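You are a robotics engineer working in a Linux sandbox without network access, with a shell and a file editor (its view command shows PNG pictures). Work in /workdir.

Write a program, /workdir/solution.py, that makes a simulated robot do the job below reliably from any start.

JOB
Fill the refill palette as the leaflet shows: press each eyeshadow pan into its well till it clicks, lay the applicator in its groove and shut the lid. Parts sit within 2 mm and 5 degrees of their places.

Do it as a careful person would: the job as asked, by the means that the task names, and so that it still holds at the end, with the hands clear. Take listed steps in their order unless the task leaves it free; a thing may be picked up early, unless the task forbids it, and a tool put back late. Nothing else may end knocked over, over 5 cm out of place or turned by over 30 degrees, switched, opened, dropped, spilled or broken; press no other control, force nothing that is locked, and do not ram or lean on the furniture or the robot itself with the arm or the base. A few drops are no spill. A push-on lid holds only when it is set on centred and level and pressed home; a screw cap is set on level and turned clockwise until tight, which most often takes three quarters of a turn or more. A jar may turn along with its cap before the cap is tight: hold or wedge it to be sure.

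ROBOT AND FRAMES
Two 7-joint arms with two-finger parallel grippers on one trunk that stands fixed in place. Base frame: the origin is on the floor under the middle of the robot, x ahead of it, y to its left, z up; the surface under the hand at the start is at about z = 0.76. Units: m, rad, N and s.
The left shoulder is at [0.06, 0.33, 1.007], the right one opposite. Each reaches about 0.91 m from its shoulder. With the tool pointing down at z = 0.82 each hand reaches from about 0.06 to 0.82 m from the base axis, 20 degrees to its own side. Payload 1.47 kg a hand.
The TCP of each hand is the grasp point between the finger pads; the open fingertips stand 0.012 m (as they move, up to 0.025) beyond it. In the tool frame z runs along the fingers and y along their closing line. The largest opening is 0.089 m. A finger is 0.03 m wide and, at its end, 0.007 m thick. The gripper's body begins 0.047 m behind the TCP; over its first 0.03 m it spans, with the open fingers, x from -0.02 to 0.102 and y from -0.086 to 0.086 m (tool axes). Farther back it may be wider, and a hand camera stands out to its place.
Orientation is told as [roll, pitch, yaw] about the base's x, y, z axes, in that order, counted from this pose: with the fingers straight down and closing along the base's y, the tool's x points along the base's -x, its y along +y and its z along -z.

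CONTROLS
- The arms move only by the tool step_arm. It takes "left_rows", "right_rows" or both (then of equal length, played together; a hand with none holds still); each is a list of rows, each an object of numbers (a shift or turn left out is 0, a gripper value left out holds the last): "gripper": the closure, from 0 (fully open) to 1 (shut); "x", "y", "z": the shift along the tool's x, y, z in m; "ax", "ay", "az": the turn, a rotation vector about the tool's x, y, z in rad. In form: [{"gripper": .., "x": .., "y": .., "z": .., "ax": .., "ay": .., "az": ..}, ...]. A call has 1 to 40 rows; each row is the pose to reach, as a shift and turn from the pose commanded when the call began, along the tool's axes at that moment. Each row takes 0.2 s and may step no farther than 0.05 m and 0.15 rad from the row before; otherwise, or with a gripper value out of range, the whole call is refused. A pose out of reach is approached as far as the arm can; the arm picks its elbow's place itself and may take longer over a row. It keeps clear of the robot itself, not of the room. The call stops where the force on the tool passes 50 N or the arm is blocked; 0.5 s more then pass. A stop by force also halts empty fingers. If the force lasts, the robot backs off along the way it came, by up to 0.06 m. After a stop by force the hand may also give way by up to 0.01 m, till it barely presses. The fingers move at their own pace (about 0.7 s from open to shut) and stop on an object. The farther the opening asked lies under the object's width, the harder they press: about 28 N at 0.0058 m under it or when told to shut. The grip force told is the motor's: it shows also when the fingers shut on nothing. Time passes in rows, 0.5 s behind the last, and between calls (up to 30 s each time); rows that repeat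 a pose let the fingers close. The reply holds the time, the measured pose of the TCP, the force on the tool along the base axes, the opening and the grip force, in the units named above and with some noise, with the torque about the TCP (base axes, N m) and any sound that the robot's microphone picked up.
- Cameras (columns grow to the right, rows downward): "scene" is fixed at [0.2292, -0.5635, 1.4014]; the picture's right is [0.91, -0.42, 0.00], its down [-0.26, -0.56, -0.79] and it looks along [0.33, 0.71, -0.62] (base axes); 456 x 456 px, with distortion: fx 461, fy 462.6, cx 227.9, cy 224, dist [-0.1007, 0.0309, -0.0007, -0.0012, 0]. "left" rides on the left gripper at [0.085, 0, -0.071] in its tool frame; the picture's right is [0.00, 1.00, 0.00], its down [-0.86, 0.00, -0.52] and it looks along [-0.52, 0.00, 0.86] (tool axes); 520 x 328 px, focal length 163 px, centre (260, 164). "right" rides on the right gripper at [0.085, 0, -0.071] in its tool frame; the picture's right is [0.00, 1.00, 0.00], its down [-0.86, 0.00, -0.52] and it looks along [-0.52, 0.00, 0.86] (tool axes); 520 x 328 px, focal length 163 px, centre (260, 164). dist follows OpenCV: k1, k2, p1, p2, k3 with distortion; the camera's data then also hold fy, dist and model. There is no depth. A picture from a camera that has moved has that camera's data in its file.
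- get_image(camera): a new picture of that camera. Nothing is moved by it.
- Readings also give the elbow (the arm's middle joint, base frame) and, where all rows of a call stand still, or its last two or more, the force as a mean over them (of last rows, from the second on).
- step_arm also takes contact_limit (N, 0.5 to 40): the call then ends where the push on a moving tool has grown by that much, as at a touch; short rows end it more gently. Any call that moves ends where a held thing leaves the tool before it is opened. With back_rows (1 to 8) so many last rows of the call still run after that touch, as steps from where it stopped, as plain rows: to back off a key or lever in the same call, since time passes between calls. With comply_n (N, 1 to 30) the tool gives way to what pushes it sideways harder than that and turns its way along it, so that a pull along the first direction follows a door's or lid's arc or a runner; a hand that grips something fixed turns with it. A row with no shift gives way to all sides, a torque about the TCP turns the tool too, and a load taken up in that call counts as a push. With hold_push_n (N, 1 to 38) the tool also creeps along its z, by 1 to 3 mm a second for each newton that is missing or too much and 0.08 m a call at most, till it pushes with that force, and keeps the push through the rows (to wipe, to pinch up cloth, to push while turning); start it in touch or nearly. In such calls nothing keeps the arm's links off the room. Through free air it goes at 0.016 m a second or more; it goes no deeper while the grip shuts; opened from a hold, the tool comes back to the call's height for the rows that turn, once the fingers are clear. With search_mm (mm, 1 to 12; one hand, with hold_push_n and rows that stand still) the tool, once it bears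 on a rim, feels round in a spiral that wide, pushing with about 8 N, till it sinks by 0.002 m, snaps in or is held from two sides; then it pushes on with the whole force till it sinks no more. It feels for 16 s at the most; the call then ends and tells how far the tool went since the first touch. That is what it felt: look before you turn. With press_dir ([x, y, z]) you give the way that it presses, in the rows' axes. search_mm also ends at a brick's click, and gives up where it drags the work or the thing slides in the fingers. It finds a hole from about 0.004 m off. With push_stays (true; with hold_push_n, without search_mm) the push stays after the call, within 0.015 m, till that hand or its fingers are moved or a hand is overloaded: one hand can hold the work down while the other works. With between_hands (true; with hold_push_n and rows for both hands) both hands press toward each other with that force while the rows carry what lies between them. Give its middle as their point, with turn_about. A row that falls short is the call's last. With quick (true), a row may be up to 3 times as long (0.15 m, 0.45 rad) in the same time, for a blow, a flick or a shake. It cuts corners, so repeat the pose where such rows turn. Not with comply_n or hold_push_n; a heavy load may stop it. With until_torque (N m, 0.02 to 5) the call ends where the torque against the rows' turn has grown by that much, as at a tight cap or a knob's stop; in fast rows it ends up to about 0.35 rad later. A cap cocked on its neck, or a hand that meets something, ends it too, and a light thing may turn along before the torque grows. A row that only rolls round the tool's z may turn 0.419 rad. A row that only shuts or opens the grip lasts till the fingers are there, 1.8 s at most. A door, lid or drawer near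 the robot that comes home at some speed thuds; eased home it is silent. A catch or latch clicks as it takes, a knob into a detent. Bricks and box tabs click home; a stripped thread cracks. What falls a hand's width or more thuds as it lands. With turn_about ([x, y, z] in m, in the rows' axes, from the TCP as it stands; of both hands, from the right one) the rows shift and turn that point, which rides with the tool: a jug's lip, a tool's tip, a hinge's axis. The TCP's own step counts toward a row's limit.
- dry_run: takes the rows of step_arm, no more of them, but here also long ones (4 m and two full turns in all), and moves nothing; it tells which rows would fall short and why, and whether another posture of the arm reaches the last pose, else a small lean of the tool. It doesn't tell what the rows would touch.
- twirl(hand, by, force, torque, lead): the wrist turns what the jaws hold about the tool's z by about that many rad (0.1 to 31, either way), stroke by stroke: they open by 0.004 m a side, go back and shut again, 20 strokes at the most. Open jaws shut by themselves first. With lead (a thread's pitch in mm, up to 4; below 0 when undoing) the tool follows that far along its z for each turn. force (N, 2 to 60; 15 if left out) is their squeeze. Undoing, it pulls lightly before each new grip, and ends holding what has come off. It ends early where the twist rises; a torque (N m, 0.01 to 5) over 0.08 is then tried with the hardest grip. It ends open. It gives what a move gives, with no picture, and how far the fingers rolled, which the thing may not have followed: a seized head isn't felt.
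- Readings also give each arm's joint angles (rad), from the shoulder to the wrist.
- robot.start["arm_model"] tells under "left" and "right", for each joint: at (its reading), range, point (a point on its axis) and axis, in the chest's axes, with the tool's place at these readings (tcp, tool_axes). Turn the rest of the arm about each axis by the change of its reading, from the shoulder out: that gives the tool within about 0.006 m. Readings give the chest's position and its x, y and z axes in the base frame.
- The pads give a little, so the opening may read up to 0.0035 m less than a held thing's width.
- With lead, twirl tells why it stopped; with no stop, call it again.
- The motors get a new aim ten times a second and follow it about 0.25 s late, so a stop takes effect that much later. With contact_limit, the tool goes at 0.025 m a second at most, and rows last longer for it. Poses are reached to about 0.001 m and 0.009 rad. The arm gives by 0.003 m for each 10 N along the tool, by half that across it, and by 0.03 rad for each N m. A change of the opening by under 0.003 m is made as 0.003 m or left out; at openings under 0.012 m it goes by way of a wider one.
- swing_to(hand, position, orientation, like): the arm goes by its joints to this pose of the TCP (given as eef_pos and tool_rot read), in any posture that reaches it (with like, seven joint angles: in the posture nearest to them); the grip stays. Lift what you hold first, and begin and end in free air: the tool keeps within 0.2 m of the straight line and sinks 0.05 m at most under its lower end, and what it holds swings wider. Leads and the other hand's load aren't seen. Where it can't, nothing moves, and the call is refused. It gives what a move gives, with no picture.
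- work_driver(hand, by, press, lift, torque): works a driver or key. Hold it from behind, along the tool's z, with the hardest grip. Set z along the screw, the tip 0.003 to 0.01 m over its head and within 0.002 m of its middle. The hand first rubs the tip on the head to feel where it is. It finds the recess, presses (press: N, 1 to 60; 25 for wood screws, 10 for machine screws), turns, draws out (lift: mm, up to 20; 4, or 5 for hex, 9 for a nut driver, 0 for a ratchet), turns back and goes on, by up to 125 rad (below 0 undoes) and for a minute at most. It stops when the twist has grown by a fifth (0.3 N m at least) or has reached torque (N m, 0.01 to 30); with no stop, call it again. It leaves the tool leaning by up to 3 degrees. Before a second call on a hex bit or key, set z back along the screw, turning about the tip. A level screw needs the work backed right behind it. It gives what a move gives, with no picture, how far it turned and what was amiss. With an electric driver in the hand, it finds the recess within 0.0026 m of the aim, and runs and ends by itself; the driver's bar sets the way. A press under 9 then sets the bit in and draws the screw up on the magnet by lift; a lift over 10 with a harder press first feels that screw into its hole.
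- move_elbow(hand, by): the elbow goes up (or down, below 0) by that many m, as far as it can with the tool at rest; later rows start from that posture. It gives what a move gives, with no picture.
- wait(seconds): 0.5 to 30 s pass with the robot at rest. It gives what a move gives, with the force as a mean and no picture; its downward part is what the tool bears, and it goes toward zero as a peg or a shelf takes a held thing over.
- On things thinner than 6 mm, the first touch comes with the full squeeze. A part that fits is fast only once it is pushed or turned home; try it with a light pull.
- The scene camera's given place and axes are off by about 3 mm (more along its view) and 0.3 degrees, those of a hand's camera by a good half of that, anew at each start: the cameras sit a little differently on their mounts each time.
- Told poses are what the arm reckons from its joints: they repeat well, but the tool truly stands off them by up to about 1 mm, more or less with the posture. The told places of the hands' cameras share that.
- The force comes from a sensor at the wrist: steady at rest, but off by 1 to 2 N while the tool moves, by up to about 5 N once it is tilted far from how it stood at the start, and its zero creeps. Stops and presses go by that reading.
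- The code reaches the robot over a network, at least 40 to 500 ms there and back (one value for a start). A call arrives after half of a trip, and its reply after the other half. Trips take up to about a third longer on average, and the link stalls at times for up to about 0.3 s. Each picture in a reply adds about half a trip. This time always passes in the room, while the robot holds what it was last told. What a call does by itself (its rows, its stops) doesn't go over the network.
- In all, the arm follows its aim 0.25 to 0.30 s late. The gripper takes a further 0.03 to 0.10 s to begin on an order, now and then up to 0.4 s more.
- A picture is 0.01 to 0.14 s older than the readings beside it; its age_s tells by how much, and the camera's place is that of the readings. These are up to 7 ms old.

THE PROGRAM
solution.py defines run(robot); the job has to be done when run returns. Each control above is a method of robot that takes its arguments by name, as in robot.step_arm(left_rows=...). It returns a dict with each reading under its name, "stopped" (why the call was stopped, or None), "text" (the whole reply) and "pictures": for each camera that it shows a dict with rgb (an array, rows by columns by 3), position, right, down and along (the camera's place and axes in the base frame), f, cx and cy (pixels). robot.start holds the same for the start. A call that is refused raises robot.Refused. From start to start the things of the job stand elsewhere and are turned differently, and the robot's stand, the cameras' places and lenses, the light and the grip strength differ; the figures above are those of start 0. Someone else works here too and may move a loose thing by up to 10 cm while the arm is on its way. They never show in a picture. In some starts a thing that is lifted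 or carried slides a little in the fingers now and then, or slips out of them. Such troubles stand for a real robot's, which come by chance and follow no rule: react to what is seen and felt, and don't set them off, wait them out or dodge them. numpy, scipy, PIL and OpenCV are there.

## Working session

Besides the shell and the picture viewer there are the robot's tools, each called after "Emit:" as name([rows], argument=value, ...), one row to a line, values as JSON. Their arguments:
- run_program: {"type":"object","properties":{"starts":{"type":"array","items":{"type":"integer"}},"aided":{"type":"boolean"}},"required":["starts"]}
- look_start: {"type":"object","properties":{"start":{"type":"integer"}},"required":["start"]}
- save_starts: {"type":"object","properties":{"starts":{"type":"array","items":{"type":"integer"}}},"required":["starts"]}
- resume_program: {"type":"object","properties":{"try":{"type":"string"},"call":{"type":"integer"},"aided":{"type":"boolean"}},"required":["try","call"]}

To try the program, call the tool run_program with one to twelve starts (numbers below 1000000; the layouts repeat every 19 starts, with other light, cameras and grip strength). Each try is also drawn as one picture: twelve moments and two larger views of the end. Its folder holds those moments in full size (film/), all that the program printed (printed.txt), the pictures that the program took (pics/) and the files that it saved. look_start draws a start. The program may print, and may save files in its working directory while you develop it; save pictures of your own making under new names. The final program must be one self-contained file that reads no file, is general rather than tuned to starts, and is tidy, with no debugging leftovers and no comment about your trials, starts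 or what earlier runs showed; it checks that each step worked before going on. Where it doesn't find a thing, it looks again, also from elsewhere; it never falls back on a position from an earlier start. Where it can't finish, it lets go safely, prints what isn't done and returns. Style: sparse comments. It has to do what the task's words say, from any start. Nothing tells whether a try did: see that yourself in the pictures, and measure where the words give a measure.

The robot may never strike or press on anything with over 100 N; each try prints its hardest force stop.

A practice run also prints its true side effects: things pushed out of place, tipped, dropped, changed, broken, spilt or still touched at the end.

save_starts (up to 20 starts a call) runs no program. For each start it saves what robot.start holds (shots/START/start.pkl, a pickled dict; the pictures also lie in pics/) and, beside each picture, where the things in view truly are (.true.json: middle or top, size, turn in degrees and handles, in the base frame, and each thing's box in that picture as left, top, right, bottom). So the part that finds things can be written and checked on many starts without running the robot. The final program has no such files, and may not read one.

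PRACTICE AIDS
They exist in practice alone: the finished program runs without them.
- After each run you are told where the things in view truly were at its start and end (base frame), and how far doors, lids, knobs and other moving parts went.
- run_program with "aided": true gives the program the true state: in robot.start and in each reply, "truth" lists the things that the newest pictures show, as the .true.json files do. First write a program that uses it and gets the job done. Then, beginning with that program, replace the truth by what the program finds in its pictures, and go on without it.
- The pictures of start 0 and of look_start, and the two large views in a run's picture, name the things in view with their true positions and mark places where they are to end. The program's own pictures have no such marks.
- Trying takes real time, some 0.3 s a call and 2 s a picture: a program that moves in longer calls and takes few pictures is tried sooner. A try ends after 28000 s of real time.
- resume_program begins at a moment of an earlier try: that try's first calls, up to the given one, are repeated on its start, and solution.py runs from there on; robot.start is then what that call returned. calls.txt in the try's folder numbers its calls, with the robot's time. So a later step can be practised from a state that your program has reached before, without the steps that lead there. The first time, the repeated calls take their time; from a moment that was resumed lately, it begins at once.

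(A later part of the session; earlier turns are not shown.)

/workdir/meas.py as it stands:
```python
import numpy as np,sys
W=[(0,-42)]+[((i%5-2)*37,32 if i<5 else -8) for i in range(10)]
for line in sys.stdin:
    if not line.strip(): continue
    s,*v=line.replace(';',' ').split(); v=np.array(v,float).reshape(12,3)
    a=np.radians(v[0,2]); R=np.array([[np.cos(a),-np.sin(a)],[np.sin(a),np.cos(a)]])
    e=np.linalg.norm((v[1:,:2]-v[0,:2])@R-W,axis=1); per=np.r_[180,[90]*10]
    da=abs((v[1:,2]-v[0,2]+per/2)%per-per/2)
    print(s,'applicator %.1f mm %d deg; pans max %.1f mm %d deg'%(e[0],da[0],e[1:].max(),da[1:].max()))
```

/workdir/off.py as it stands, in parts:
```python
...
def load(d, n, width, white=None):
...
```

Emit:
run_program(starts=[7013,7014,7015,7016,7017,7018,7019,8123,9357,12468,33791,50214])

```text
start 7013: the program ran to its end; ended at 429 s after 189 calls; force stops 0; side effects: none; picture: runs/064_start7013/film.png
truly, at the start (base frame, m): refill palette middle [0.519, 0.044, 0.765], turned 37.0 degrees; eyeshadow applicator middle [0.521, 0.269, 0.775], turned -95.0 degrees; cream eyeshadow pan middle [0.602, -0.181, 0.77], turned -82.0 degrees; yellow eyeshadow pan middle [0.569, 0.294, 0.77], turned -85.0 degrees; orange eyeshadow pan middle [0.551, -0.216, 0.77], turned -89.0 degrees; red eyeshadow pan middle [0.625, 0.314, 0.77], turned -106.0 degrees; pink eyeshadow pan middle [0.607, -0.236, 0.77], turned -75.0 degrees; green eyeshadow pan middle [0.597, -0.127, 0.77], turned -89.0 degrees; teal eyeshadow pan middle [0.62, 0.259, 0.77], turned -99.0 degrees; blue eyeshadow pan middle [0.546, -0.156, 0.77], turned -96.0 degrees; purple eyeshadow pan middle [0.564, 0.234, 0.77], turned -106.0 degrees; brown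 eyeshadow pan middle [0.615, 0.205, 0.77], turned -92.0 degrees; refill palette lid middle [0.472, 0.108, 0.823], turned to 105.0 degrees (shut 0.0, open 105.0); left refill tray middle [0.572, 0.264, 0.765], turned -95.0 degrees; right refill tray middle [0.554, -0.186, 0.765], turned -85.0 degrees; stopwatch lanyard middle [0.533, -0.339, 0.763]
truly, at the end (base frame, m): refill palette middle [0.511, 0.036, 0.765], turned 36.0 degrees; eyeshadow applicator middle [0.537, 0.003, 0.77], turned 36.0 degrees; cream eyeshadow pan middle [0.433, 0.018, 0.773], turned -54.0 degrees; yellow eyeshadow pan middle [0.462, 0.04, 0.773], turned -144.0 degrees; orange eyeshadow pan middle [0.492, 0.062, 0.773], turned -54.0 degrees; red eyeshadow pan middle [0.522, 0.084, 0.773], turned -144.0 degrees; pink eyeshadow pan middle [0.552, 0.106, 0.773], turned -54.0 degrees; green eyeshadow pan middle [0.456, -0.014, 0.773], turned -54.0 degrees; teal eyeshadow pan middle [0.486, 0.008, 0.773], turned -144.0 degrees; blue eyeshadow pan middle [0.516, 0.03, 0.773], turned -54.0 degrees; purple eyeshadow pan middle [0.546, 0.052, 0.773], turned 126.0 degrees; brown eyeshadow pan middle [0.575, 0.074, 0.773], turned -54.0 degrees; stopwatch lanyard middle [0.524, -0.41, 0.762]; stopwatch lanyard middle [0.529, -0.402, 0.763]; whistle middle [0.539, -0.366, 0.769], turned -100.0 degrees; stopwatch middle [0.572, -0.417, 0.769], turned -94.0 degrees
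truly, parts that move: refill palette lid turns from 0 (shut) to 105 (open) degrees: 105 at the start, -0 to 105 on the way, -0 at the end
All pans and the applicator are in, and the lid is shut.

start 7014: the program ran to its end; ended at 653 s after 299 calls; force stops 0; side effects: none; picture: runs/064_start7014/film.png
truly, at the start (base frame, m): refill palette middle [0.63, -0.064, 0.765], turned -89.0 degrees; eyeshadow applicator middle [0.575, 0.185, 0.775], turned -98.0 degrees; cream eyeshadow pan middle [0.659, -0.278, 0.77], turned -88.0 degrees; yellow eyeshadow pan middle [0.625, 0.208, 0.77], turned -88.0 degrees; orange eyeshadow pan middle [0.605, -0.307, 0.77], turned -95.0 degrees; red eyeshadow pan middle [0.682, 0.225, 0.77], turned -109.0 degrees; pink eyeshadow pan middle [0.658, -0.333, 0.77], turned -81.0 degrees; green eyeshadow pan middle [0.66, -0.223, 0.77], turned -95.0 degrees; teal eyeshadow pan middle [0.674, 0.171, 0.77], turned -102.0 degrees; blue eyeshadow pan middle [0.606, -0.247, 0.77], turned -102.0 degrees; purple eyeshadow pan middle [0.616, 0.149, 0.77], turned -109.0 degrees; brown eyeshadow pan middle [0.666, 0.116, 0.77], turned -95.0 degrees; left refill tray middle [0.627, 0.178, 0.765], turned -98.0 degrees; refill palette lid middle [0.71, -0.064, 0.823], turned to 105.0 degrees (shut 0.0, open 105.0); right refill tray middle [0.611, -0.277, 0.765], turned -91.0 degrees; stopwatch lanyard middle [0.583, -0.439, 0.763]
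truly, at the end (base frame, m): refill palette middle [0.603, -0.057, 0.765], turned -91.0 degrees; eyeshadow applicator middle [0.561, -0.056, 0.77], turned -91.0 degrees; cream eyeshadow pan middle [0.636, 0.016, 0.773], turned -1.0 degrees; yellow eyeshadow pan middle [0.636, -0.021, 0.773], turned -91.0 degrees; orange eyeshadow pan middle [0.635, -0.058, 0.773], turned -90.0 degrees; red eyeshadow pan middle [0.635, -0.095, 0.773], turned 179.0 degrees; pink eyeshadow pan middle [0.634, -0.132, 0.773], turned -1.0 degrees; green eyeshadow pan middle [0.596, 0.017, 0.773], turned -1.0 degrees; teal eyeshadow pan middle [0.596, -0.02, 0.773], turned 89.0 degrees; blue eyeshadow pan middle [0.595, -0.057, 0.773], turned -91.0 degrees; purple eyeshadow pan middle [0.595, -0.094, 0.773], turned 180.0 degrees; brown eyeshadow pan middle [0.594, -0.131, 0.773], turned -1.0 degrees; stopwatch lanyard middle [0.583, -0.439, 0.763]; stopwatch lanyard middle [0.587, -0.443, 0.762]; whistle middle [0.589, -0.466, 0.769], turned -100.0 degrees; knotted lanyard hank middle [0.618, -0.432, 0.767], turned -98.0 degrees
truly, parts that move: refill palette lid turns from 0 (shut) to 105 (open) degrees: 105 at the start, -0 to 105 on the way, -0 at the end
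All pans and the applicator are in, and the lid is shut.

start 7015: the program ran to its end; ended at 610 s after 252 calls; force stops 0; side effects: none; picture: runs/064_start7015/film.png
truly, at the start (base frame, m): refill palette middle [0.699, 0.065, 0.765], turned -20.0 degrees; eyeshadow applicator middle [0.654, 0.277, 0.775], turned -88.0 degrees; cream eyeshadow pan middle [0.756, -0.199, 0.77], turned -85.0 degrees; yellow eyeshadow pan middle [0.699, 0.308, 0.77], turned -78.0 degrees; orange eyeshadow pan middle [0.703, -0.23, 0.77], turned -92.0 degrees; red eyeshadow pan middle [0.752, 0.335, 0.77], turned -99.0 degrees; pink eyeshadow pan middle [0.757, -0.254, 0.77], turned -78.0 degrees; green eyeshadow pan middle [0.755, -0.144, 0.77], turned -92.0 degrees; teal eyeshadow pan middle [0.754, 0.28, 0.77], turned -92.0 degrees; blue eyeshadow pan middle [0.701, -0.17, 0.77], turned -99.0 degrees; purple eyeshadow pan middle [0.701, 0.248, 0.77], turned -99.0 degrees; brown eyeshadow pan middle [0.755, 0.225, 0.77], turned -85.0 degrees; little powder bowl middle [0.71, 0.51, 0.776], turned -90.0 degrees
truly, at the end (base frame, m): refill palette middle [0.664, 0.068, 0.765], turned -21.0 degrees; eyeshadow applicator middle [0.649, 0.029, 0.77], turned 158.0 degrees; cream eyeshadow pan middle [0.607, 0.125, 0.773], turned -111.0 degrees; yellow eyeshadow pan middle [0.641, 0.111, 0.773], turned -112.0 degrees; orange eyeshadow pan middle [0.676, 0.098, 0.773], turned -112.0 degrees; red eyeshadow pan middle [0.71, 0.084, 0.773], turned -112.0 degrees; pink eyeshadow pan middle [0.744, 0.07, 0.773], turned -111.0 degrees; green eyeshadow pan middle [0.592, 0.087, 0.773], turned -111.0 degrees; teal eyeshadow pan middle [0.626, 0.074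, 0.773], turned -112.0 degrees; blue eyeshadow pan middle [0.661, 0.06, 0.773], turned -112.0 degrees; purple eyeshadow pan middle [0.695, 0.047, 0.773], turned 159.0 degrees; brown eyeshadow pan middle [0.73, 0.033, 0.773], turned -111.0 degrees; stopwatch lanyard middle [0.674, -0.41, 0.762]; whistle middle [0.689, -0.366, 0.769], turned -100.0 degrees; little powder bowl middle [0.71, 0.51, 0.776], turned -90.0 degrees; stopwatch middle [0.722, -0.417, 0.769], turned -94.0 degrees
truly, parts that move: refill palette lid turns from 0 (shut) to 105 (open) degrees: 105 at the start, -0 to 105 on the way, -0 at the end
All pans and the applicator are in, and the lid is shut.

start 7016: the program ran to its end; ended at 700 s after 291 calls; force stops 0; side effects: none; picture: runs/064_start7016/film.png
truly, at the start (base frame, m): refill palette middle [0.646, -0.014, 0.765], turned -79.0 degrees; eyeshadow applicator middle [0.641, 0.261, 0.775], turned -95.0 degrees; cream eyeshadow pan middle [0.703, -0.238, 0.77], turned -85.0 degrees; yellow eyeshadow pan middle [0.69, 0.287, 0.77], turned -84.0 degrees; orange eyeshadow pan middle [0.649, -0.269, 0.77], turned -92.0 degrees; red eyeshadow pan middle [0.746, 0.307, 0.77], turned -105.0 degrees; pink eyeshadow pan middle [0.704, -0.293, 0.77], turned -78.0 degrees; green eyeshadow pan middle [0.702, -0.183, 0.77], turned -92.0 degrees; teal eyeshadow pan middle [0.741, 0.252, 0.77], turned -98.0 degrees; blue eyeshadow pan middle [0.648, -0.209, 0.77], turned -99.0 degrees; purple eyeshadow pan middle [0.685, 0.227, 0.77], turned -105.0 degrees; brown eyeshadow pan middle [0.737, 0.198, 0.77], turned -91.0 degrees; little powder bowl middle [0.66, 0.46, 0.776], turned -90.0 degrees; whistle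 middle [0.639, -0.416, 0.769], turned -100.0 degrees
truly, at the end (base frame, m): refill palette middle [0.617, -0.013, 0.765], turned -80.0 degrees; eyeshadow applicator middle [0.576, -0.02, 0.77], turned -80.0 degrees; cream eyeshadow pan middle [0.635, 0.066, 0.773], turned 11.0 degrees; yellow eyeshadow pan middle [0.642, 0.029, 0.773], turned -79.0 degrees; orange eyeshadow pan middle [0.648, -0.007, 0.773], turned 10.0 degrees; red eyeshadow pan middle [0.655, -0.044, 0.773], turned -169.0 degrees; pink eyeshadow pan middle [0.662, -0.08, 0.773], turned 11.0 degrees; green eyeshadow pan middle [0.596, 0.058, 0.773], turned -79.0 degrees; teal eyeshadow pan middle [0.602, 0.022, 0.773], turned -170.0 degrees; blue eyeshadow pan middle [0.609, -0.014, 0.773], turned -80.0 degrees; purple eyeshadow pan middle [0.616, -0.051, 0.773], turned -80.0 degrees; brown eyeshadow pan middle [0.622, -0.087, 0.773], turned -80.0 degrees; stopwatch lanyard middle [0.624, -0.46, 0.762]; stopwatch lanyard middle [0.628, -0.452, 0.763]; stopwatch lanyard middle [0.633, -0.389, 0.763]; whistle middle [0.639, -0.416, 0.769], turned -100.0 degrees
truly, parts that move: refill palette lid turns from 0 (shut) to 105 (open) degrees: 105 at the start, -0 to 105 on the way, -0 at the end
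All pans and the applicator are in, and the lid is shut.

start 7017: the program ran to its end; ended at 529 s after 220 calls; force stops 0; side effects: none; picture: runs/064_start7017/film.png
truly, at the start (base frame, m): refill palette middle [0.644, 0.011, 0.765], turned 176.0 degrees; eyeshadow applicator middle [0.644, 0.229, 0.775], turned -99.0 degrees; cream eyeshadow pan middle [0.696, -0.235, 0.77], turned -92.0 degrees; yellow eyeshadow pan middle [0.694, 0.251, 0.77], turned -89.0 degrees; orange eyeshadow pan middle [0.639, -0.26, 0.77], turned -99.0 degrees; red eyeshadow pan middle [0.751, 0.267, 0.77], turned -110.0 degrees; pink eyeshadow pan middle [0.691, -0.29, 0.77], turned -85.0 degrees; green eyeshadow pan middle [0.702, -0.18, 0.77], turned -99.0 degrees; teal eyeshadow pan middle [0.742, 0.212, 0.77], turned -103.0 degrees; blue eyeshadow pan middle [0.646, -0.2, 0.77], turned -106.0 degrees; purple eyeshadow pan middle [0.684, 0.192, 0.77], turned -110.0 degrees; brown eyeshadow pan middle [0.733, 0.158, 0.77], turned -96.0 degrees; refill palette lid middle [0.638, -0.069, 0.823], turned to 105.0 degrees (shut 0.0, open 105.0); left refill tray middle [0.695, 0.22, 0.765], turned -99.0 degrees; right refill tray middle [0.648, -0.23, 0.765], turned -96.0 degrees; stopwatch lanyard middle [0.633, -0.389, 0.763]
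truly, at the end (base frame, m): refill palette middle [0.617, 0.017, 0.765], turned 175.0 degrees; eyeshadow applicator middle [0.62, 0.059, 0.77], turned 174.0 degrees; cream eyeshadow pan middle [0.688, -0.021, 0.773], turned -95.0 degrees; yellow eyeshadow pan middle [0.651, -0.018, 0.773], turned -95.0 degrees; orange eyeshadow pan middle [0.614, -0.015, 0.773], turned -95.0 degrees; red eyeshadow pan middle [0.577, -0.012, 0.773], turned -95.0 degrees; pink eyeshadow pan middle [0.54, -0.008, 0.773], turned -95.0 degrees; green eyeshadow pan middle [0.691, 0.019, 0.773], turned -95.0 degrees; teal eyeshadow pan middle [0.654, 0.022, 0.773], turned -95.0 degrees; blue eyeshadow pan middle [0.618, 0.025, 0.773], turned -5.0 degrees; purple eyeshadow pan middle [0.581, 0.028, 0.773], turned -95.0 degrees; brown eyeshadow pan middle [0.544, 0.031, 0.773], turned -95.0 degrees; stopwatch lanyard middle [0.624, -0.46, 0.762]; stopwatch lanyard middle [0.628, -0.452, 0.763]; stopwatch lanyard middle [0.633, -0.389, 0.763]; whistle middle [0.639, -0.416, 0.769], turned -100.0 degrees
truly, parts that move: refill palette lid turns from 0 (shut) to 105 (open) degrees: 105 at the start, -0 to 105 on the way, -0 at the end
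All pans and the applicator are in, and the lid is shut.

start 7018: the program ran to its end; ended at 541 s after 215 calls; force stops 0; side effects: none; picture: runs/064_start7018/film.png
truly, at the start (base frame, m): refill palette middle [0.627, -0.078, 0.765], turned 28.0 degrees; eyeshadow applicator middle [0.634, 0.159, 0.775], turned -67.0 degrees; cream eyeshadow pan middle [0.72, -0.296, 0.77], turned -85.0 degrees; yellow eyeshadow pan middle [0.665, 0.204, 0.77], turned -57.0 degrees; orange eyeshadow pan middle [0.667, -0.328, 0.77], turned -92.0 degrees; red eyeshadow pan middle [0.706, 0.248, 0.77], turned -78.0 degrees; pink eyeshadow pan middle [0.722, -0.351, 0.77], turned -78.0 degrees; green eyeshadow pan middle [0.719, -0.241, 0.77], turned -92.0 degrees; teal eyeshadow pan middle [0.727, 0.197, 0.77], turned -71.0 degrees; blue eyeshadow pan middle [0.665, -0.268, 0.77], turned -99.0 degrees; purple eyeshadow pan middle [0.688, 0.149, 0.77], turned -78.0 degrees; brown eyeshadow pan middle [0.748, 0.147, 0.77], turned -64.0 degrees; refill palette lid middle [0.59, -0.007, 0.823], turned to 105.0 degrees (shut 0.0, open 105.0); right refill tray middle [0.672, -0.297, 0.765], turned -89.0 degrees; little powder bowl middle [0.66, 0.41, 0.776], turned -90.0 degrees; stopwatch lanyard middle [0.633, -0.439, 0.763]
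truly, at the end (base frame, m): refill palette middle [0.578, -0.076, 0.765], turned 27.0 degrees; eyeshadow applicator middle [0.599, -0.113, 0.77], turned -153.0 degrees; cream eyeshadow pan middle [0.498, -0.081, 0.773], turned -63.0 degrees; yellow eyeshadow pan middle [0.531, -0.064, 0.773], turned -63.0 degrees; orange eyeshadow pan middle [0.564, -0.047, 0.773], turned -63.0 degrees; red eyeshadow pan middle [0.597, -0.03, 0.773], turned -153.0 degrees; pink eyeshadow pan middle [0.629, -0.013, 0.773], turned -63.0 degrees; green eyeshadow pan middle [0.516, -0.117, 0.773], turned -63.0 degrees; teal eyeshadow pan middle [0.549, -0.1, 0.773], turned -63.0 degrees; blue eyeshadow pan middle [0.582, -0.083, 0.773], turned -63.0 degrees; purple eyeshadow pan middle [0.615, -0.066, 0.773], turned -63.0 degrees; brown eyeshadow pan middle [0.648, -0.049, 0.773], turned -63.0 degrees; stopwatch lanyard middle [0.633, -0.439, 0.763]; stopwatch lanyard middle [0.637, -0.443, 0.762]; whistle middle [0.639, -0.466, 0.769], turned -100.0 degrees; little powder bowl middle [0.66, 0.41, 0.776], turned -90.0 degrees
truly, parts that move: refill palette lid turns from 0 (shut) to 105 (open) degrees: 105 at the start, 0 to 105 on the way, 0 at the end
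All pans and the applicator are in, and the lid is shut.

start 7019: the program ran to its end; ended at 527 s after 209 calls; force stops 0; side effects: none; picture: runs/064_start7019/film.png
truly, at the start (base frame, m): refill palette middle [0.589, -0.085, 0.765], turned -166.0 degrees; eyeshadow applicator middle [0.561, 0.106, 0.775], turned -77.0 degrees; cream eyeshadow pan middle [0.668, -0.293, 0.77], turned -85.0 degrees; yellow eyeshadow pan middle [0.599, 0.145, 0.77], turned -67.0 degrees; orange eyeshadow pan middle [0.615, -0.324, 0.77], turned -92.0 degrees; red eyeshadow pan middle [0.647, 0.181, 0.77], turned -88.0 degrees; pink eyeshadow pan middle [0.67, -0.348, 0.77], turned -78.0 degrees; green eyeshadow pan middle [0.666, -0.238, 0.77], turned -92.0 degrees; teal eyeshadow pan middle [0.659, 0.127, 0.77], turned -81.0 degrees; blue eyeshadow pan middle [0.613, -0.265, 0.77], turned -99.0 degrees; purple eyeshadow pan middle [0.612, 0.086, 0.77], turned -88.0 degrees; brown eyeshadow pan middle [0.67, 0.074, 0.77], turned -74.0 degrees; stopwatch lanyard middle [0.583, -0.489, 0.763]; right refill tray middle [0.62, -0.294, 0.765], turned -88.0 degrees; knotted lanyard hank middle [0.618, -0.482, 0.767], turned -98.0 degrees; whistle middle [0.589, -0.515, 0.769], turned -100.0 degrees
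truly, at the end (base frame, m): refill palette middle [0.559, -0.083, 0.765], turned -154.0 degrees; eyeshadow applicator middle [0.541, -0.045, 0.77], turned -153.0 degrees; cream eyeshadow pan middle [0.639, -0.079, 0.773], turned 117.0 degrees; yellow eyeshadow pan middle [0.606, -0.095, 0.773], turned -64.0 degrees; orange eyeshadow pan middle [0.573, -0.112, 0.773], turned -63.0 degrees; red eyeshadow pan middle [0.54, -0.128, 0.773], turned -64.0 degrees; pink eyeshadow pan middle [0.507, -0.145, 0.773], turned -64.0 degrees; green eyeshadow pan middle [0.622, -0.043, 0.773], turned 116.0 degrees; teal eyeshadow pan middle [0.588, -0.059, 0.773], turned -63.0 degrees; blue eyeshadow pan middle [0.555, -0.076, 0.773], turned 27.0 degrees; purple eyeshadow pan middle [0.522, -0.092, 0.773], turned -64.0 degrees; brown eyeshadow pan middle [0.489, -0.109, 0.773], turned -63.0 degrees; stopwatch lanyard middle [0.583, -0.489, 0.763]; stopwatch lanyard middle [0.587, -0.493, 0.762]; whistle middle [0.589, -0.515, 0.769], turned -100.0 degrees; little powder bowl middle [0.61, 0.36, 0.776], turned -90.0 degrees
truly, parts that move: refill palette lid turns from 0 (shut) to 105 (open) degrees: 105 at the start, -0 to 105 on the way, -0 at the end; rose blush compact lid turns from 0 (shut) to 115 (open) degrees: -0 at the start, -0 to -0 on the way, -0 at the end
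All pans and the applicator are in, and the lid is shut.

start 8123: the program ran to its end; ended at 578 s after 242 calls; force stops 0; side effects: none; picture: runs/064_start8123/film.png
truly, at the start (base frame, m): refill palette middle [0.6, -0.078, 0.765], turned -6.0 degrees; eyeshadow applicator middle [0.643, 0.147, 0.775], turned -85.0 degrees; cream eyeshadow pan middle [0.688, -0.262, 0.77], turned -89.0 degrees; yellow eyeshadow pan middle [0.686, 0.181, 0.77], turned -75.0 degrees; orange eyeshadow pan middle [0.633, -0.289, 0.77], turned -96.0 degrees; red eyeshadow pan middle [0.738, 0.21, 0.77], turned -96.0 degrees; pink eyeshadow pan middle [0.685, -0.317, 0.77], turned -82.0 degrees; green eyeshadow pan middle [0.691, -0.207, 0.77], turned -96.0 degrees; teal eyeshadow pan middle [0.742, 0.155, 0.77], turned -89.0 degrees; blue eyeshadow pan middle [0.635, -0.229, 0.77], turned -103.0 degrees; purple eyeshadow pan middle [0.691, 0.121, 0.77], turned -96.0 degrees; brown eyeshadow pan middle [0.747, 0.101, 0.77], turned -82.0 degrees; refill palette lid middle [0.609, 0.002, 0.823], turned to 105.0 degrees (shut 0.0, open 105.0); right refill tray middle [0.64, -0.26, 0.765], turned -93.0 degrees; little powder bowl middle [0.66, 0.41, 0.776], turned -90.0 degrees
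truly, at the end (base frame, m): refill palette middle [0.569, -0.067, 0.765], turned -7.0 degrees; eyeshadow applicator middle [0.565, -0.108, 0.77], turned -7.0 degrees; cream eyeshadow pan middle [0.5, -0.026, 0.773], turned -98.0 degrees; yellow eyeshadow pan middle [0.537, -0.031, 0.773], turned -97.0 degrees; orange eyeshadow pan middle [0.573, -0.035, 0.773], turned -98.0 degrees; red eyeshadow pan middle [0.61, -0.04, 0.773], turned -97.0 degrees; pink eyeshadow pan middle [0.647, -0.045, 0.773], turned -97.0 degrees; green eyeshadow pan middle [0.495, -0.066, 0.773], turned -97.0 degrees; teal eyeshadow pan middle [0.532, -0.07, 0.773], turned -97.0 degrees; blue eyeshadow pan middle [0.568, -0.075, 0.773], turned -97.0 degrees; purple eyeshadow pan middle [0.605, -0.08, 0.773], turned 173.0 degrees; brown eyeshadow pan middle [0.642, -0.084, 0.773], turned -7.0 degrees; stopwatch lanyard middle [0.633, -0.439, 0.763]; stopwatch lanyard middle [0.637, -0.443, 0.762]; stopwatch lanyard middle [0.624, -0.51, 0.762]; whistle middle [0.639, -0.466, 0.769], turned -100.0 degrees
truly, parts that move: refill palette lid turns from 0 (shut) to 105 (open) degrees: 105 at the start, -0 to 105 on the way, -0 at the end
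All pans and the applicator are in, and the lid is shut.

start 9357: the program ran to its end; ended at 439 s after 208 calls; force stops 0; side effects: none; picture: runs/064_start9357/film.png
truly, at the start (base frame, m): refill palette middle [0.609, 0.023, 0.765], turned 0.0 degrees; eyeshadow applicator middle [0.619, 0.274, 0.775], turned -105.0 degrees; cream eyeshadow pan middle [0.69, -0.197, 0.77], turned -95.0 degrees; yellow eyeshadow pan middle [0.671, 0.291, 0.77], turned -95.0 degrees; orange eyeshadow pan middle [0.632, -0.218, 0.77], turned -102.0 degrees; red eyeshadow pan middle [0.73, 0.3, 0.77], turned -116.0 degrees; pink eyeshadow pan middle [0.682, -0.251, 0.77], turned -88.0 degrees; green eyeshadow pan middle [0.699, -0.142, 0.77], turned -102.0 degrees; teal eyeshadow pan middle [0.716, 0.247, 0.77], turned -109.0 degrees; blue eyeshadow pan middle [0.642, -0.159, 0.77], turned -109.0 degrees; purple eyeshadow pan middle [0.656, 0.233, 0.77], turned -116.0 degrees; brown eyeshadow pan middle [0.701, 0.194, 0.77], turned -102.0 degrees; little powder bowl middle [0.66, 0.51, 0.776], turned -90.0 degrees; right refill tray middle [0.643, -0.189, 0.765], turned -99.0 degrees; stopwatch lanyard middle [0.633, -0.339, 0.763]; refill palette lid middle [0.61, 0.103, 0.823], turned to 105.0 degrees (shut 0.0, open 105.0)
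truly, at the end (base frame, m): refill palette middle [0.57, 0.026, 0.765], turned -1.0 degrees; eyeshadow applicator middle [0.57, -0.016, 0.77], turned 179.0 degrees; cream eyeshadow pan middle [0.497, 0.059, 0.773], turned -91.0 degrees; yellow eyeshadow pan middle [0.534, 0.058, 0.773], turned -91.0 degrees; orange eyeshadow pan middle [0.571, 0.058, 0.773], turned -91.0 degrees; red eyeshadow pan middle [0.608, 0.057, 0.773], turned 179.0 degrees; pink eyeshadow pan middle [0.645, 0.056, 0.773], turned -91.0 degrees; green eyeshadow pan middle [0.496, 0.019, 0.773], turned -91.0 degrees; teal eyeshadow pan middle [0.533, 0.018, 0.773], turned 179.0 degrees; blue eyeshadow pan middle [0.57, 0.018, 0.773], turned -92.0 degrees; purple eyeshadow pan middle [0.607, 0.017, 0.773], turned 179.0 degrees; brown eyeshadow pan middle [0.644, 0.016, 0.773], turned 179.0 degrees; stopwatch lanyard middle [0.624, -0.41, 0.762]; whistle middle [0.639, -0.366, 0.769], turned -100.0 degrees; stopwatch lanyard middle [0.633, -0.339, 0.763]; stopwatch lanyard middle [0.637, -0.343, 0.762]
truly, parts that move: refill palette lid turns from 0 (shut) to 105 (open) degrees: 105 at the start, -0 to 105 on the way, -0 at the end
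All pans and the applicator are in, and the lid is shut.

start 12468: the program ran to its end; ended at 484 s after 214 calls; force stops 0; side effects: none; picture: runs/064_start12468/film.png
truly, at the start (base frame, m): refill palette middle [0.699, 0.065, 0.765], turned -20.0 degrees; eyeshadow applicator middle [0.654, 0.277, 0.775], turned -88.0 degrees; cream eyeshadow pan middle [0.756, -0.199, 0.77], turned -85.0 degrees; yellow eyeshadow pan middle [0.699, 0.308, 0.77], turned -78.0 degrees; orange eyeshadow pan middle [0.703, -0.23, 0.77], turned -92.0 degrees; red eyeshadow pan middle [0.752, 0.335, 0.77], turned -99.0 degrees; pink eyeshadow pan middle [0.757, -0.254, 0.77], turned -78.0 degrees; green eyeshadow pan middle [0.755, -0.144, 0.77], turned -92.0 degrees; teal eyeshadow pan middle [0.754, 0.28, 0.77], turned -92.0 degrees; blue eyeshadow pan middle [0.701, -0.17, 0.77], turned -99.0 degrees; purple eyeshadow pan middle [0.701, 0.248, 0.77], turned -99.0 degrees; brown eyeshadow pan middle [0.755, 0.225, 0.77], turned -85.0 degrees; left refill tray middle [0.706, 0.278, 0.765], turned -88.0 degrees; refill palette lid middle [0.727, 0.14, 0.823], turned to 105.0 degrees (shut 0.0, open 105.0); little powder bowl middle [0.71, 0.51, 0.776], turned -90.0 degrees; right refill tray middle [0.708, -0.2, 0.765], turned -89.0 degrees
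truly, at the end (base frame, m): refill palette middle [0.66, 0.068, 0.765], turned -21.0 degrees; eyeshadow applicator middle [0.645, 0.029, 0.77], turned 159.0 degrees; cream eyeshadow pan middle [0.602, 0.124, 0.773], turned -111.0 degrees; yellow eyeshadow pan middle [0.637, 0.111, 0.773], turned -110.0 degrees; orange eyeshadow pan middle [0.671, 0.098, 0.773], turned -111.0 degrees; red eyeshadow pan middle [0.706, 0.085, 0.773], turned -111.0 degrees; pink eyeshadow pan middle [0.74, 0.072, 0.773], turned -111.0 degrees; green eyeshadow pan middle [0.588, 0.087, 0.773], turned -111.0 degrees; teal eyeshadow pan middle [0.622, 0.074, 0.773], turned -110.0 degrees; blue eyeshadow pan middle [0.657, 0.061, 0.773], turned -111.0 degrees; purple eyeshadow pan middle [0.692, 0.048, 0.773], turned 160.0 degrees; brown eyeshadow pan middle [0.726, 0.035, 0.773], turned -111.0 degrees; stopwatch lanyard middle [0.674, -0.41, 0.762]; stopwatch lanyard middle [0.679, -0.403, 0.763]; whistle middle [0.689, -0.366, 0.769], turned -100.0 degrees; stopwatch lanyard middle [0.683, -0.339, 0.763]
truly, parts that move: refill palette lid turns from 0 (shut) to 105 (open) degrees: 105 at the start, -0 to 105 on the way, -0 at the end; stopwatch reset button slides from 0 (shut) to 2 (open) mm: -0 at the start, -0 to -0 on the way, -0 at the end
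All pans and the applicator are in, and the lid is shut.

start 33791: the program ran to its end; ended at 493 s after 206 calls; force stops 0; side effects: none; picture: runs/064_start33791/film.png
truly, at the start (base frame, m): refill palette middle [0.609, 0.023, 0.765], turned 0.0 degrees; eyeshadow applicator middle [0.619, 0.274, 0.775], turned -105.0 degrees; cream eyeshadow pan middle [0.69, -0.197, 0.77], turned -95.0 degrees; yellow eyeshadow pan middle [0.671, 0.291, 0.77], turned -95.0 degrees; orange eyeshadow pan middle [0.632, -0.218, 0.77], turned -102.0 degrees; red eyeshadow pan middle [0.73, 0.3, 0.77], turned -116.0 degrees; pink eyeshadow pan middle [0.682, -0.251, 0.77], turned -88.0 degrees; green eyeshadow pan middle [0.699, -0.142, 0.77], turned -102.0 degrees; teal eyeshadow pan middle [0.716, 0.247, 0.77], turned -109.0 degrees; blue eyeshadow pan middle [0.642, -0.159, 0.77], turned -109.0 degrees; purple eyeshadow pan middle [0.656, 0.233, 0.77], turned -116.0 degrees; brown eyeshadow pan middle [0.701, 0.194, 0.77], turned -102.0 degrees; refill palette lid middle [0.61, 0.103, 0.823], turned to 105.0 degrees (shut 0.0, open 105.0); right refill tray middle [0.643, -0.189, 0.765], turned -99.0 degrees; left refill tray middle [0.669, 0.26, 0.765], turned -105.0 degrees; stopwatch lanyard middle [0.633, -0.339, 0.763]
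truly, at the end (base frame, m): refill palette middle [0.564, 0.021, 0.765], turned -1.0 degrees; eyeshadow applicator middle [0.563, -0.022, 0.77], turned 179.0 degrees; cream eyeshadow pan middle [0.491, 0.054, 0.773], turned -91.0 degrees; yellow eyeshadow pan middle [0.528, 0.053, 0.773], turned -91.0 degrees; orange eyeshadow pan middle [0.565, 0.053, 0.773], turned -91.0 degrees; red eyeshadow pan middle [0.602, 0.052, 0.773], turned 179.0 degrees; pink eyeshadow pan middle [0.639, 0.051, 0.773], turned -91.0 degrees; green eyeshadow pan middle [0.49, 0.014, 0.773], turned -92.0 degrees; teal eyeshadow pan middle [0.527, 0.013, 0.773], turned 179.0 degrees; blue eyeshadow pan middle [0.564, 0.013, 0.773], turned -91.0 degrees; purple eyeshadow pan middle [0.601, 0.012, 0.773], turned 178.0 degrees; brown eyeshadow pan middle [0.638, 0.011, 0.773], turned 179.0 degrees; stopwatch lanyard middle [0.624, -0.41, 0.762]; whistle middle [0.639, -0.366, 0.769], turned -100.0 degrees; stopwatch lanyard middle [0.633, -0.339, 0.763]; stopwatch lanyard middle [0.637, -0.343, 0.762]
truly, parts that move: refill palette lid turns from 0 (shut) to 105 (open) degrees: 105 at the start, -0 to 105 on the way, -0 at the end
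All pans and the applicator are in, and the lid is shut.

start 50214: the program ran to its end; ended at 453 s after 193 calls; force stops 0; side effects: none; picture: runs/064_start50214/film.png
truly, at the start (base frame, m): refill palette middle [0.566, -0.022, 0.765], turned -172.0 degrees; eyeshadow applicator middle [0.578, 0.205, 0.775], turned -62.0 degrees; cream eyeshadow pan middle [0.654, -0.232, 0.77], turned -85.0 degrees; yellow eyeshadow pan middle [0.605, 0.253, 0.77], turned -52.0 degrees; orange eyeshadow pan middle [0.6, -0.264, 0.77], turned -92.0 degrees; red eyeshadow pan middle [0.641, 0.301, 0.77], turned -73.0 degrees; pink eyeshadow pan middle [0.655, -0.287, 0.77], turned -78.0 degrees; green eyeshadow pan middle [0.652, -0.177, 0.77], turned -92.0 degrees; teal eyeshadow pan middle [0.667, 0.252, 0.77], turned -66.0 degrees; blue eyeshadow pan middle [0.599, -0.204, 0.77], turned -99.0 degrees; purple eyeshadow pan middle [0.633, 0.2, 0.77], turned -73.0 degrees; brown eyeshadow pan middle [0.692, 0.203, 0.77], turned -59.0 degrees; refill palette lid middle [0.577, -0.101, 0.823], turned to 105.0 degrees (shut 0.0, open 105.0); right refill tray middle [0.606, -0.234, 0.765], turned -89.0 degrees; stopwatch lanyard middle [0.583, -0.389, 0.763]; stopwatch lanyard middle [0.587, -0.393, 0.762]
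truly, at the end (base frame, m): refill palette middle [0.571, -0.022, 0.765], turned -173.0 degrees; eyeshadow applicator middle [0.566, 0.02, 0.77], turned -173.0 degrees; cream eyeshadow pan middle [0.648, -0.045, 0.773], turned 97.0 degrees; yellow eyeshadow pan middle [0.612, -0.049, 0.773], turned -83.0 degrees; orange eyeshadow pan middle [0.575, -0.054, 0.773], turned -83.0 degrees; red eyeshadow pan middle [0.538, -0.058, 0.773], turned -83.0 degrees; pink eyeshadow pan middle [0.502, -0.063, 0.773], turned -83.0 degrees; green eyeshadow pan middle [0.643, -0.005, 0.773], turned 96.0 degrees; teal eyeshadow pan middle [0.607, -0.01, 0.773], turned -83.0 degrees; blue eyeshadow pan middle [0.57, -0.014, 0.773], turned 7.0 degrees; purple eyeshadow pan middle [0.533, -0.019, 0.773], turned -83.0 degrees; brown eyeshadow pan middle [0.497, -0.023, 0.773], turned -83.0 degrees; stopwatch lanyard middle [0.574, -0.46, 0.762]; stopwatch lanyard middle [0.578, -0.452, 0.763]; stopwatch lanyard middle [0.583, -0.389, 0.763]; whistle middle [0.589, -0.416, 0.769], turned -100.0 degrees
truly, parts that move: refill palette lid turns from 0 (shut) to 105 (open) degrees: 105 at the start, -0 to 105 on the way, -0 at the end
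All pans and the applicator are in, and the lid is shut.
```

```bash
cd /workdir && python meas.py <<'E'
7013 511 36 36;537 3 36;433 18 -54;462 40 -144;492 62 -54;522 84 -144;552 106 -54;456 -14 -54;486 8 -144;516 30 -54;546 52 126;575 74 -54
7014 603 -57 -91;561 -56 -91;636 16 -1;636 -21 -91;635 -58 -90;635 -95 179;634 -132 -1;596 17 -1;596 -20 89;595 -57 -91;595 -94 180;594 -131 -1
7015 664 68 -21;649 29 158;607 125 -111;641 111 -112;676 98 -112;710 84 -112;744 70 -111;592 87 -111;626 74 -112;661 60 -112;695 47 159;730 33 -111
7016 617 -13 -80;576 -20 -80;635 66 11;642 29 -79;648 -7 10;655 -44 -169;662 -80 11;596 58 -79;602 22 -170;609 -14 -80;616 -51 -80;622 -87 -80
7017 617 17 175;620 59 174;688 -21 -95;651 -18 -95;614 -15 -95;577 -12 -95;540 -8 -95;691 19 -95;654 22 -95;618 25 -5;581 28 -95;544 31 -95
7018 578 -76 27;599 -113 -153;498 -81 -63;531 -64 -63;564 -47 -63;597 -30 -153;629 -13 -63;516 -117 -63;549 -100 -63;582 -83 -63;615 -66 -63;648 -49 -63
7019 559 -83 -154;541 -45 -153;639 -79 117;606 -95 -64;573 -112 -63;540 -128 -64;507 -145 -64;622 -43 116;588 -59 -63;555 -76 27;522 -92 -64;489 -109 -63
8123 569 -67 -7;565 -108 -7;500 -26 -98;537 -31 -97;573 -35 -98;610 -40 -97;647 -45 -97;495 -66 -97;532 -70 -97;568 -75 -97;605 -80 173;642 -84 -7
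9357 570 26 -1;570 -16 179;497 59 -91;534 58 -91;571 58 -91;608 57 179;645 56 -91;496 19 -91;533 18 179;570 18 -92;607 17 179;644 16 179
12468 660 68 -21;645 29 159;602 124 -111;637 111 -110;671 98 -111;706 85 -111;740 72 -111;588 87 -111;622 74 -110;657 61 -111;692 48 160;726 35 -111
33791 564 21 -1;563 -22 179;491 54 -91;528 53 -91;565 53 -91;602 52 179;639 51 -91;490 14 -92;527 13 179;564 13 -91;601 12 178;638 11 179
50214 571 -22 -173;566 20 -173;648 -45 97;612 -49 -83;575 -54 -83;538 -58 -83;502 -63 -83;643 -5 96;607 -10 -83;570 -14 7;533 -19 -83;497 -23 -83
E
python - <<'E'
# camera height per picture: H = a high look after the opening survey (search / re-inspection), o = overlook
import glob,json,os,numpy as np
for d in sorted(glob.glob('runs/061_*')+glob.glob('runs/064_*')):
    s=''
    for f in sorted(glob.glob(d+'/pics/*_[lr]*.json'))[2:]:
        j=json.load(open(f)); z=j['position'][2]; side=os.path.basename(f).split('_')[1][0]
        s+= (side.upper() if z>1.0 else '^' if z>.93 else '.')
    print(d[9:],len(s),s)
E
```

```text
7013 applicator 1.6 mm 0 deg; pans max 1.1 mm 0 deg
7014 applicator 0.3 mm 0 deg; pans max 0.8 mm 1 deg
7015 applicator 0.2 mm 1 deg; pans max 1.5 mm 1 deg
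7016 applicator 0.5 mm 0 deg; pans max 0.9 mm 1 deg
7017 applicator 0.7 mm 1 deg; pans max 0.7 mm 0 deg
7018 applicator 2.0 mm 0 deg; pans max 1.0 mm 0 deg
7019 applicator 0.5 mm 1 deg; pans max 1.0 mm 1 deg
8123 applicator 1.3 mm 0 deg; pans max 1.0 mm 1 deg
9357 applicator 0.7 mm 0 deg; pans max 0.8 mm 1 deg
12468 applicator 0.2 mm 0 deg; pans max 1.0 mm 1 deg
33791 applicator 1.0 mm 0 deg; pans max 0.8 mm 1 deg
50214 applicator 0.3 mm 0 deg; pans max 0.6 mm 1 deg
start7001 45 ^^LRLR......................................L
start7002 49 ^^LRLR....................LRL^..................L
start7003 47 ^^LRLR..^^L^..................................R
start7004 45 ^^LRLR......................................R
start7005 41 ^^LRLR..................................L
start7006 45 ^^LRLR......................................R
start7007 48 ^^LRLR...................L^^.L^................L
start7008 41 ^^LRLR..................................R
start7009 46 ^^LRLR.......R^..............................L
start7010 41 ^^LRLR..................................L
start7011 41 ^^LRLR..................................L
start7012 43 ^^LRLR..^.................................L
start12468 47 ^^LRLR...^....................................L
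start33791 45 ^^LRLR......................................L
start50214 41 ^^LRLR..................................L
start7013 41 ^^LRLR..................................L
start7014 51 ^^LR^R..................R^^^^.....................R
start7015 53 ^^LRLR.....................LLLL^^...................L
start7016 55 ^^LRLR...........................L^^....L^^^..........L
start7017 47 ^^LRLR..........^.............................L
start7018 47 ^^LRLR........................................L
start7019 45 ^^LRLR.L....................................R
start8123 51 ^^LRLR.......^..............LRL^..................L
start9357 45 ^^LRLR......................................L
```

```bash
cd /workdir && python - <<'E'
import numpy as np
W=np.array([((i%5-2)*37,32 if i<5 else -8) for i in range(10)],float)
for s,v in {'7010':'507 94;599 48;564 36;529 24;494 13;459 1;586 86;551 74;516 62;481 51;446 39','7013':'537 3;433 18;462 40;492 62;522 84;552 106;456 -14;486 8;516 30;546 52;575 74','7018':'599 -113;498 -81;531 -64;564 -47;597 -30;629 -13;516 -117;549 -100;582 -83;615 -66;648 -49'}.items():
    v=np.array(v.replace(';',' ').split(),float).reshape(-1,2); z=v[:,0]+1j*v[:,1]; w=W[:,0]+1j*W[:,1]
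    r=((z[1:]-z[1:].mean())*np.conj(w-w.mean())).sum(); r/=abs(r); e=(z[0]-z[1:].mean())/r+w.mean()+42j
    print(s,np.round(e,1),round(abs(e),1))
import glob,cv2,os
rows=[]
for s,lo in (('061_start7002',23),('061_start7003',6),('061_start7007',23),('061_start7009',11),('064_start7014',22),('064_start7015',25),('064_start7016',30),('064_start7016',38),('064_start8123',26)):
    fs=sorted(glob.glob(f'runs/{s}/pics/*_[lr]*.png'))[2:][lo:lo+8]; ims=[]
    for f in fs:
        im=cv2.resize(cv2.imread(f)[20:250,120:400],(196,161),interpolation=cv2.INTER_AREA); cv2.putText(im,s[-4:]+' '+os.path.basename(f)[:5],(2,12),0,.42,(0,0,255),1); ims.append(im)
    rows.append(np.hstack(ims))
cv2.imwrite('v/a.png',np.vstack(rows))
E
```

```text
7010 (-1.4+1.1j) 1.8
7013 (1-0.2j) 1.0
7018 (1.2-0.6j) 1.4
```

View /workdir/v/a.png

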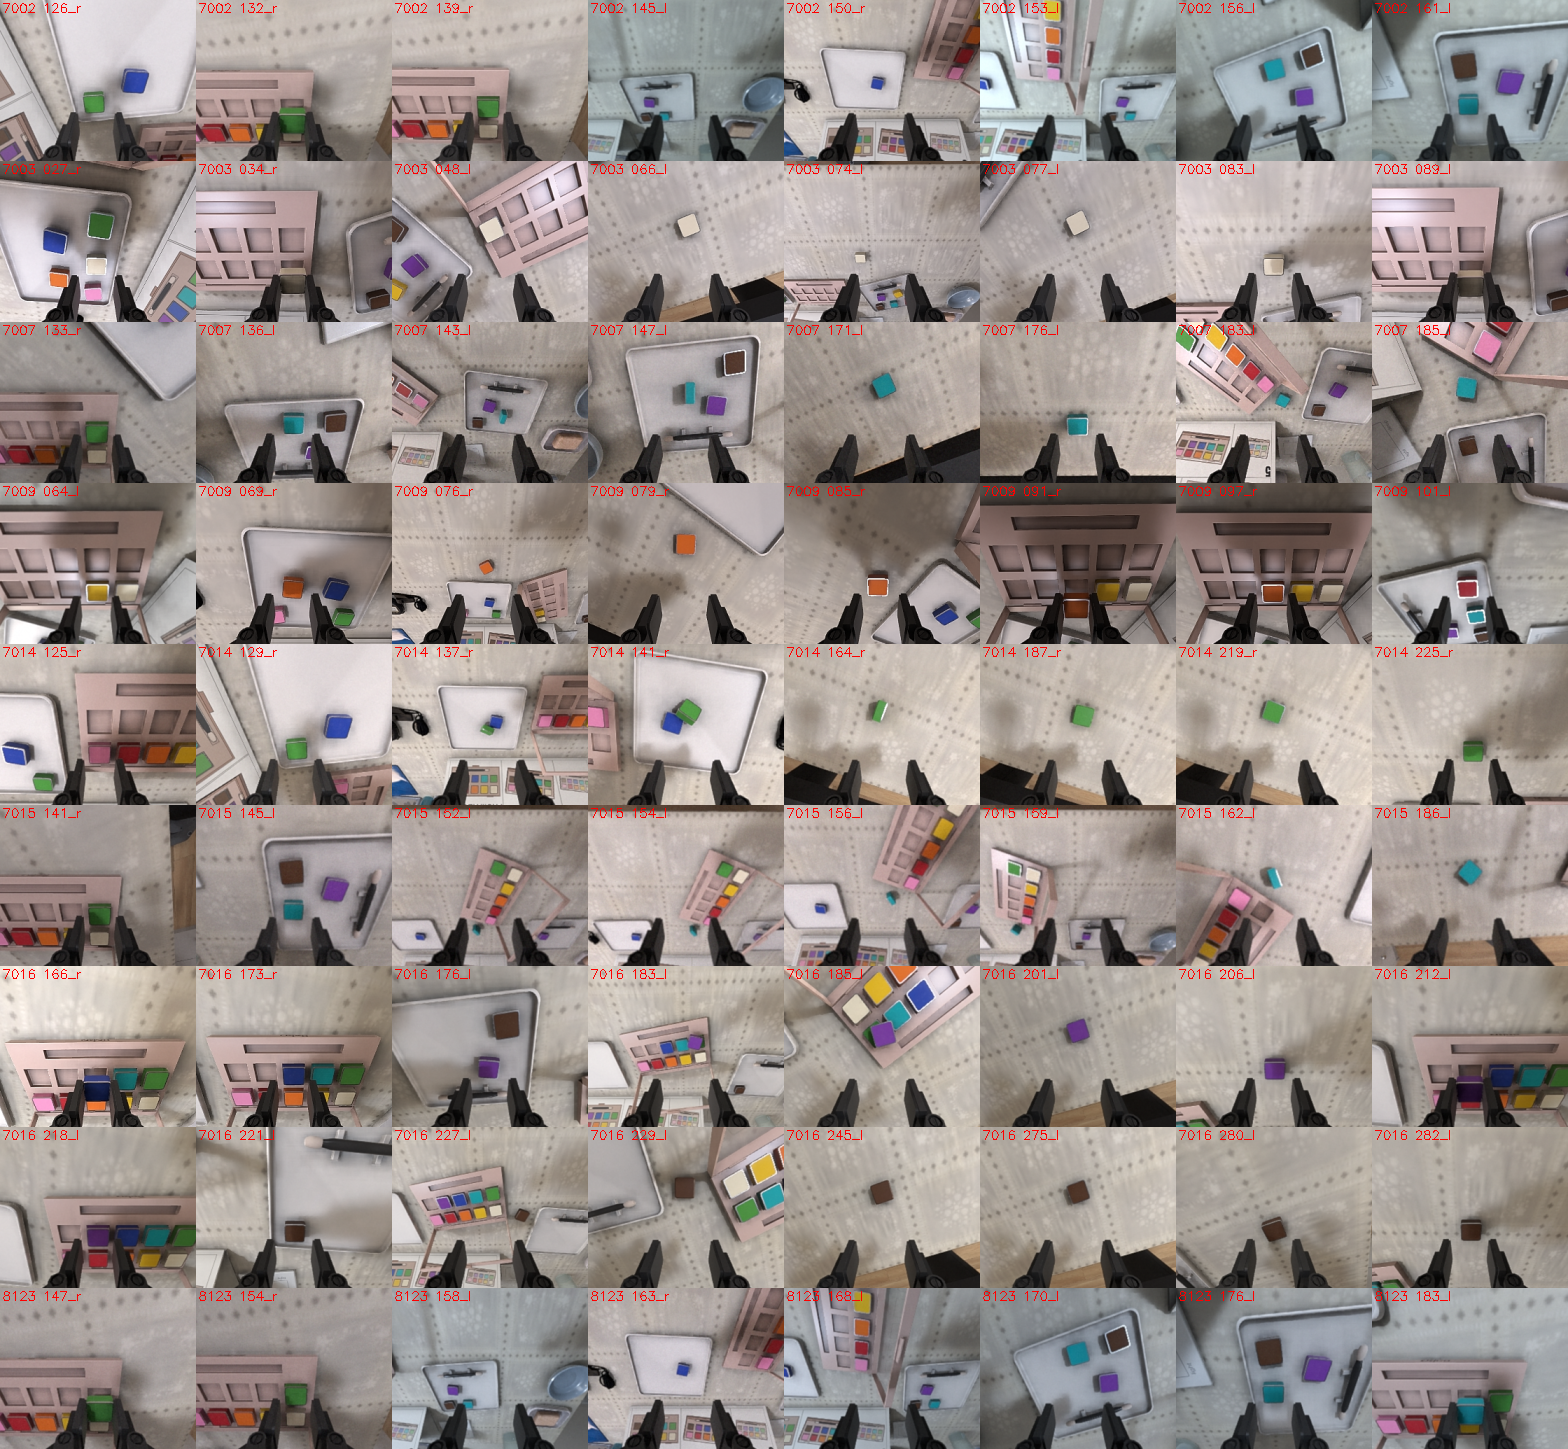

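```bash
cd /workdir && cmp solution.py runs/064_start50214/solution.py && cmp solution.py runs/061_start7001/solution.py && echo "solution.py is the tested file"; grep -cE "dbg|truth|pickle|open\(" solution.py; head -9 solution.py; tail -14 solution.py
```

```text
solution.py is the tested file
0
"""Fills the eyeshadow palette: ten pans, then the applicator, then the lid."""
import contextlib
import re

import cv2
import numpy as np
from scipy.ndimage import gaussian_filter1d
from scipy.optimize import least_squares
from scipy.spatial.transform import Rotation
            with contextlib.suppress(Dropped, hand.robot.Refused):
                self.park(hand)


def run(robot):
    job = Job(robot)
    try:
        job.work()
    except Exception as trouble:
        left = [title(name) for name in PLACES if name not in job.filled] + ['lid']
        print(f'Stopped: {trouble}. Not done: {", ".join(left)}.')
    else:
        print('All pans and the applicator are in, and the lid is shut.')
    job.leave()
```

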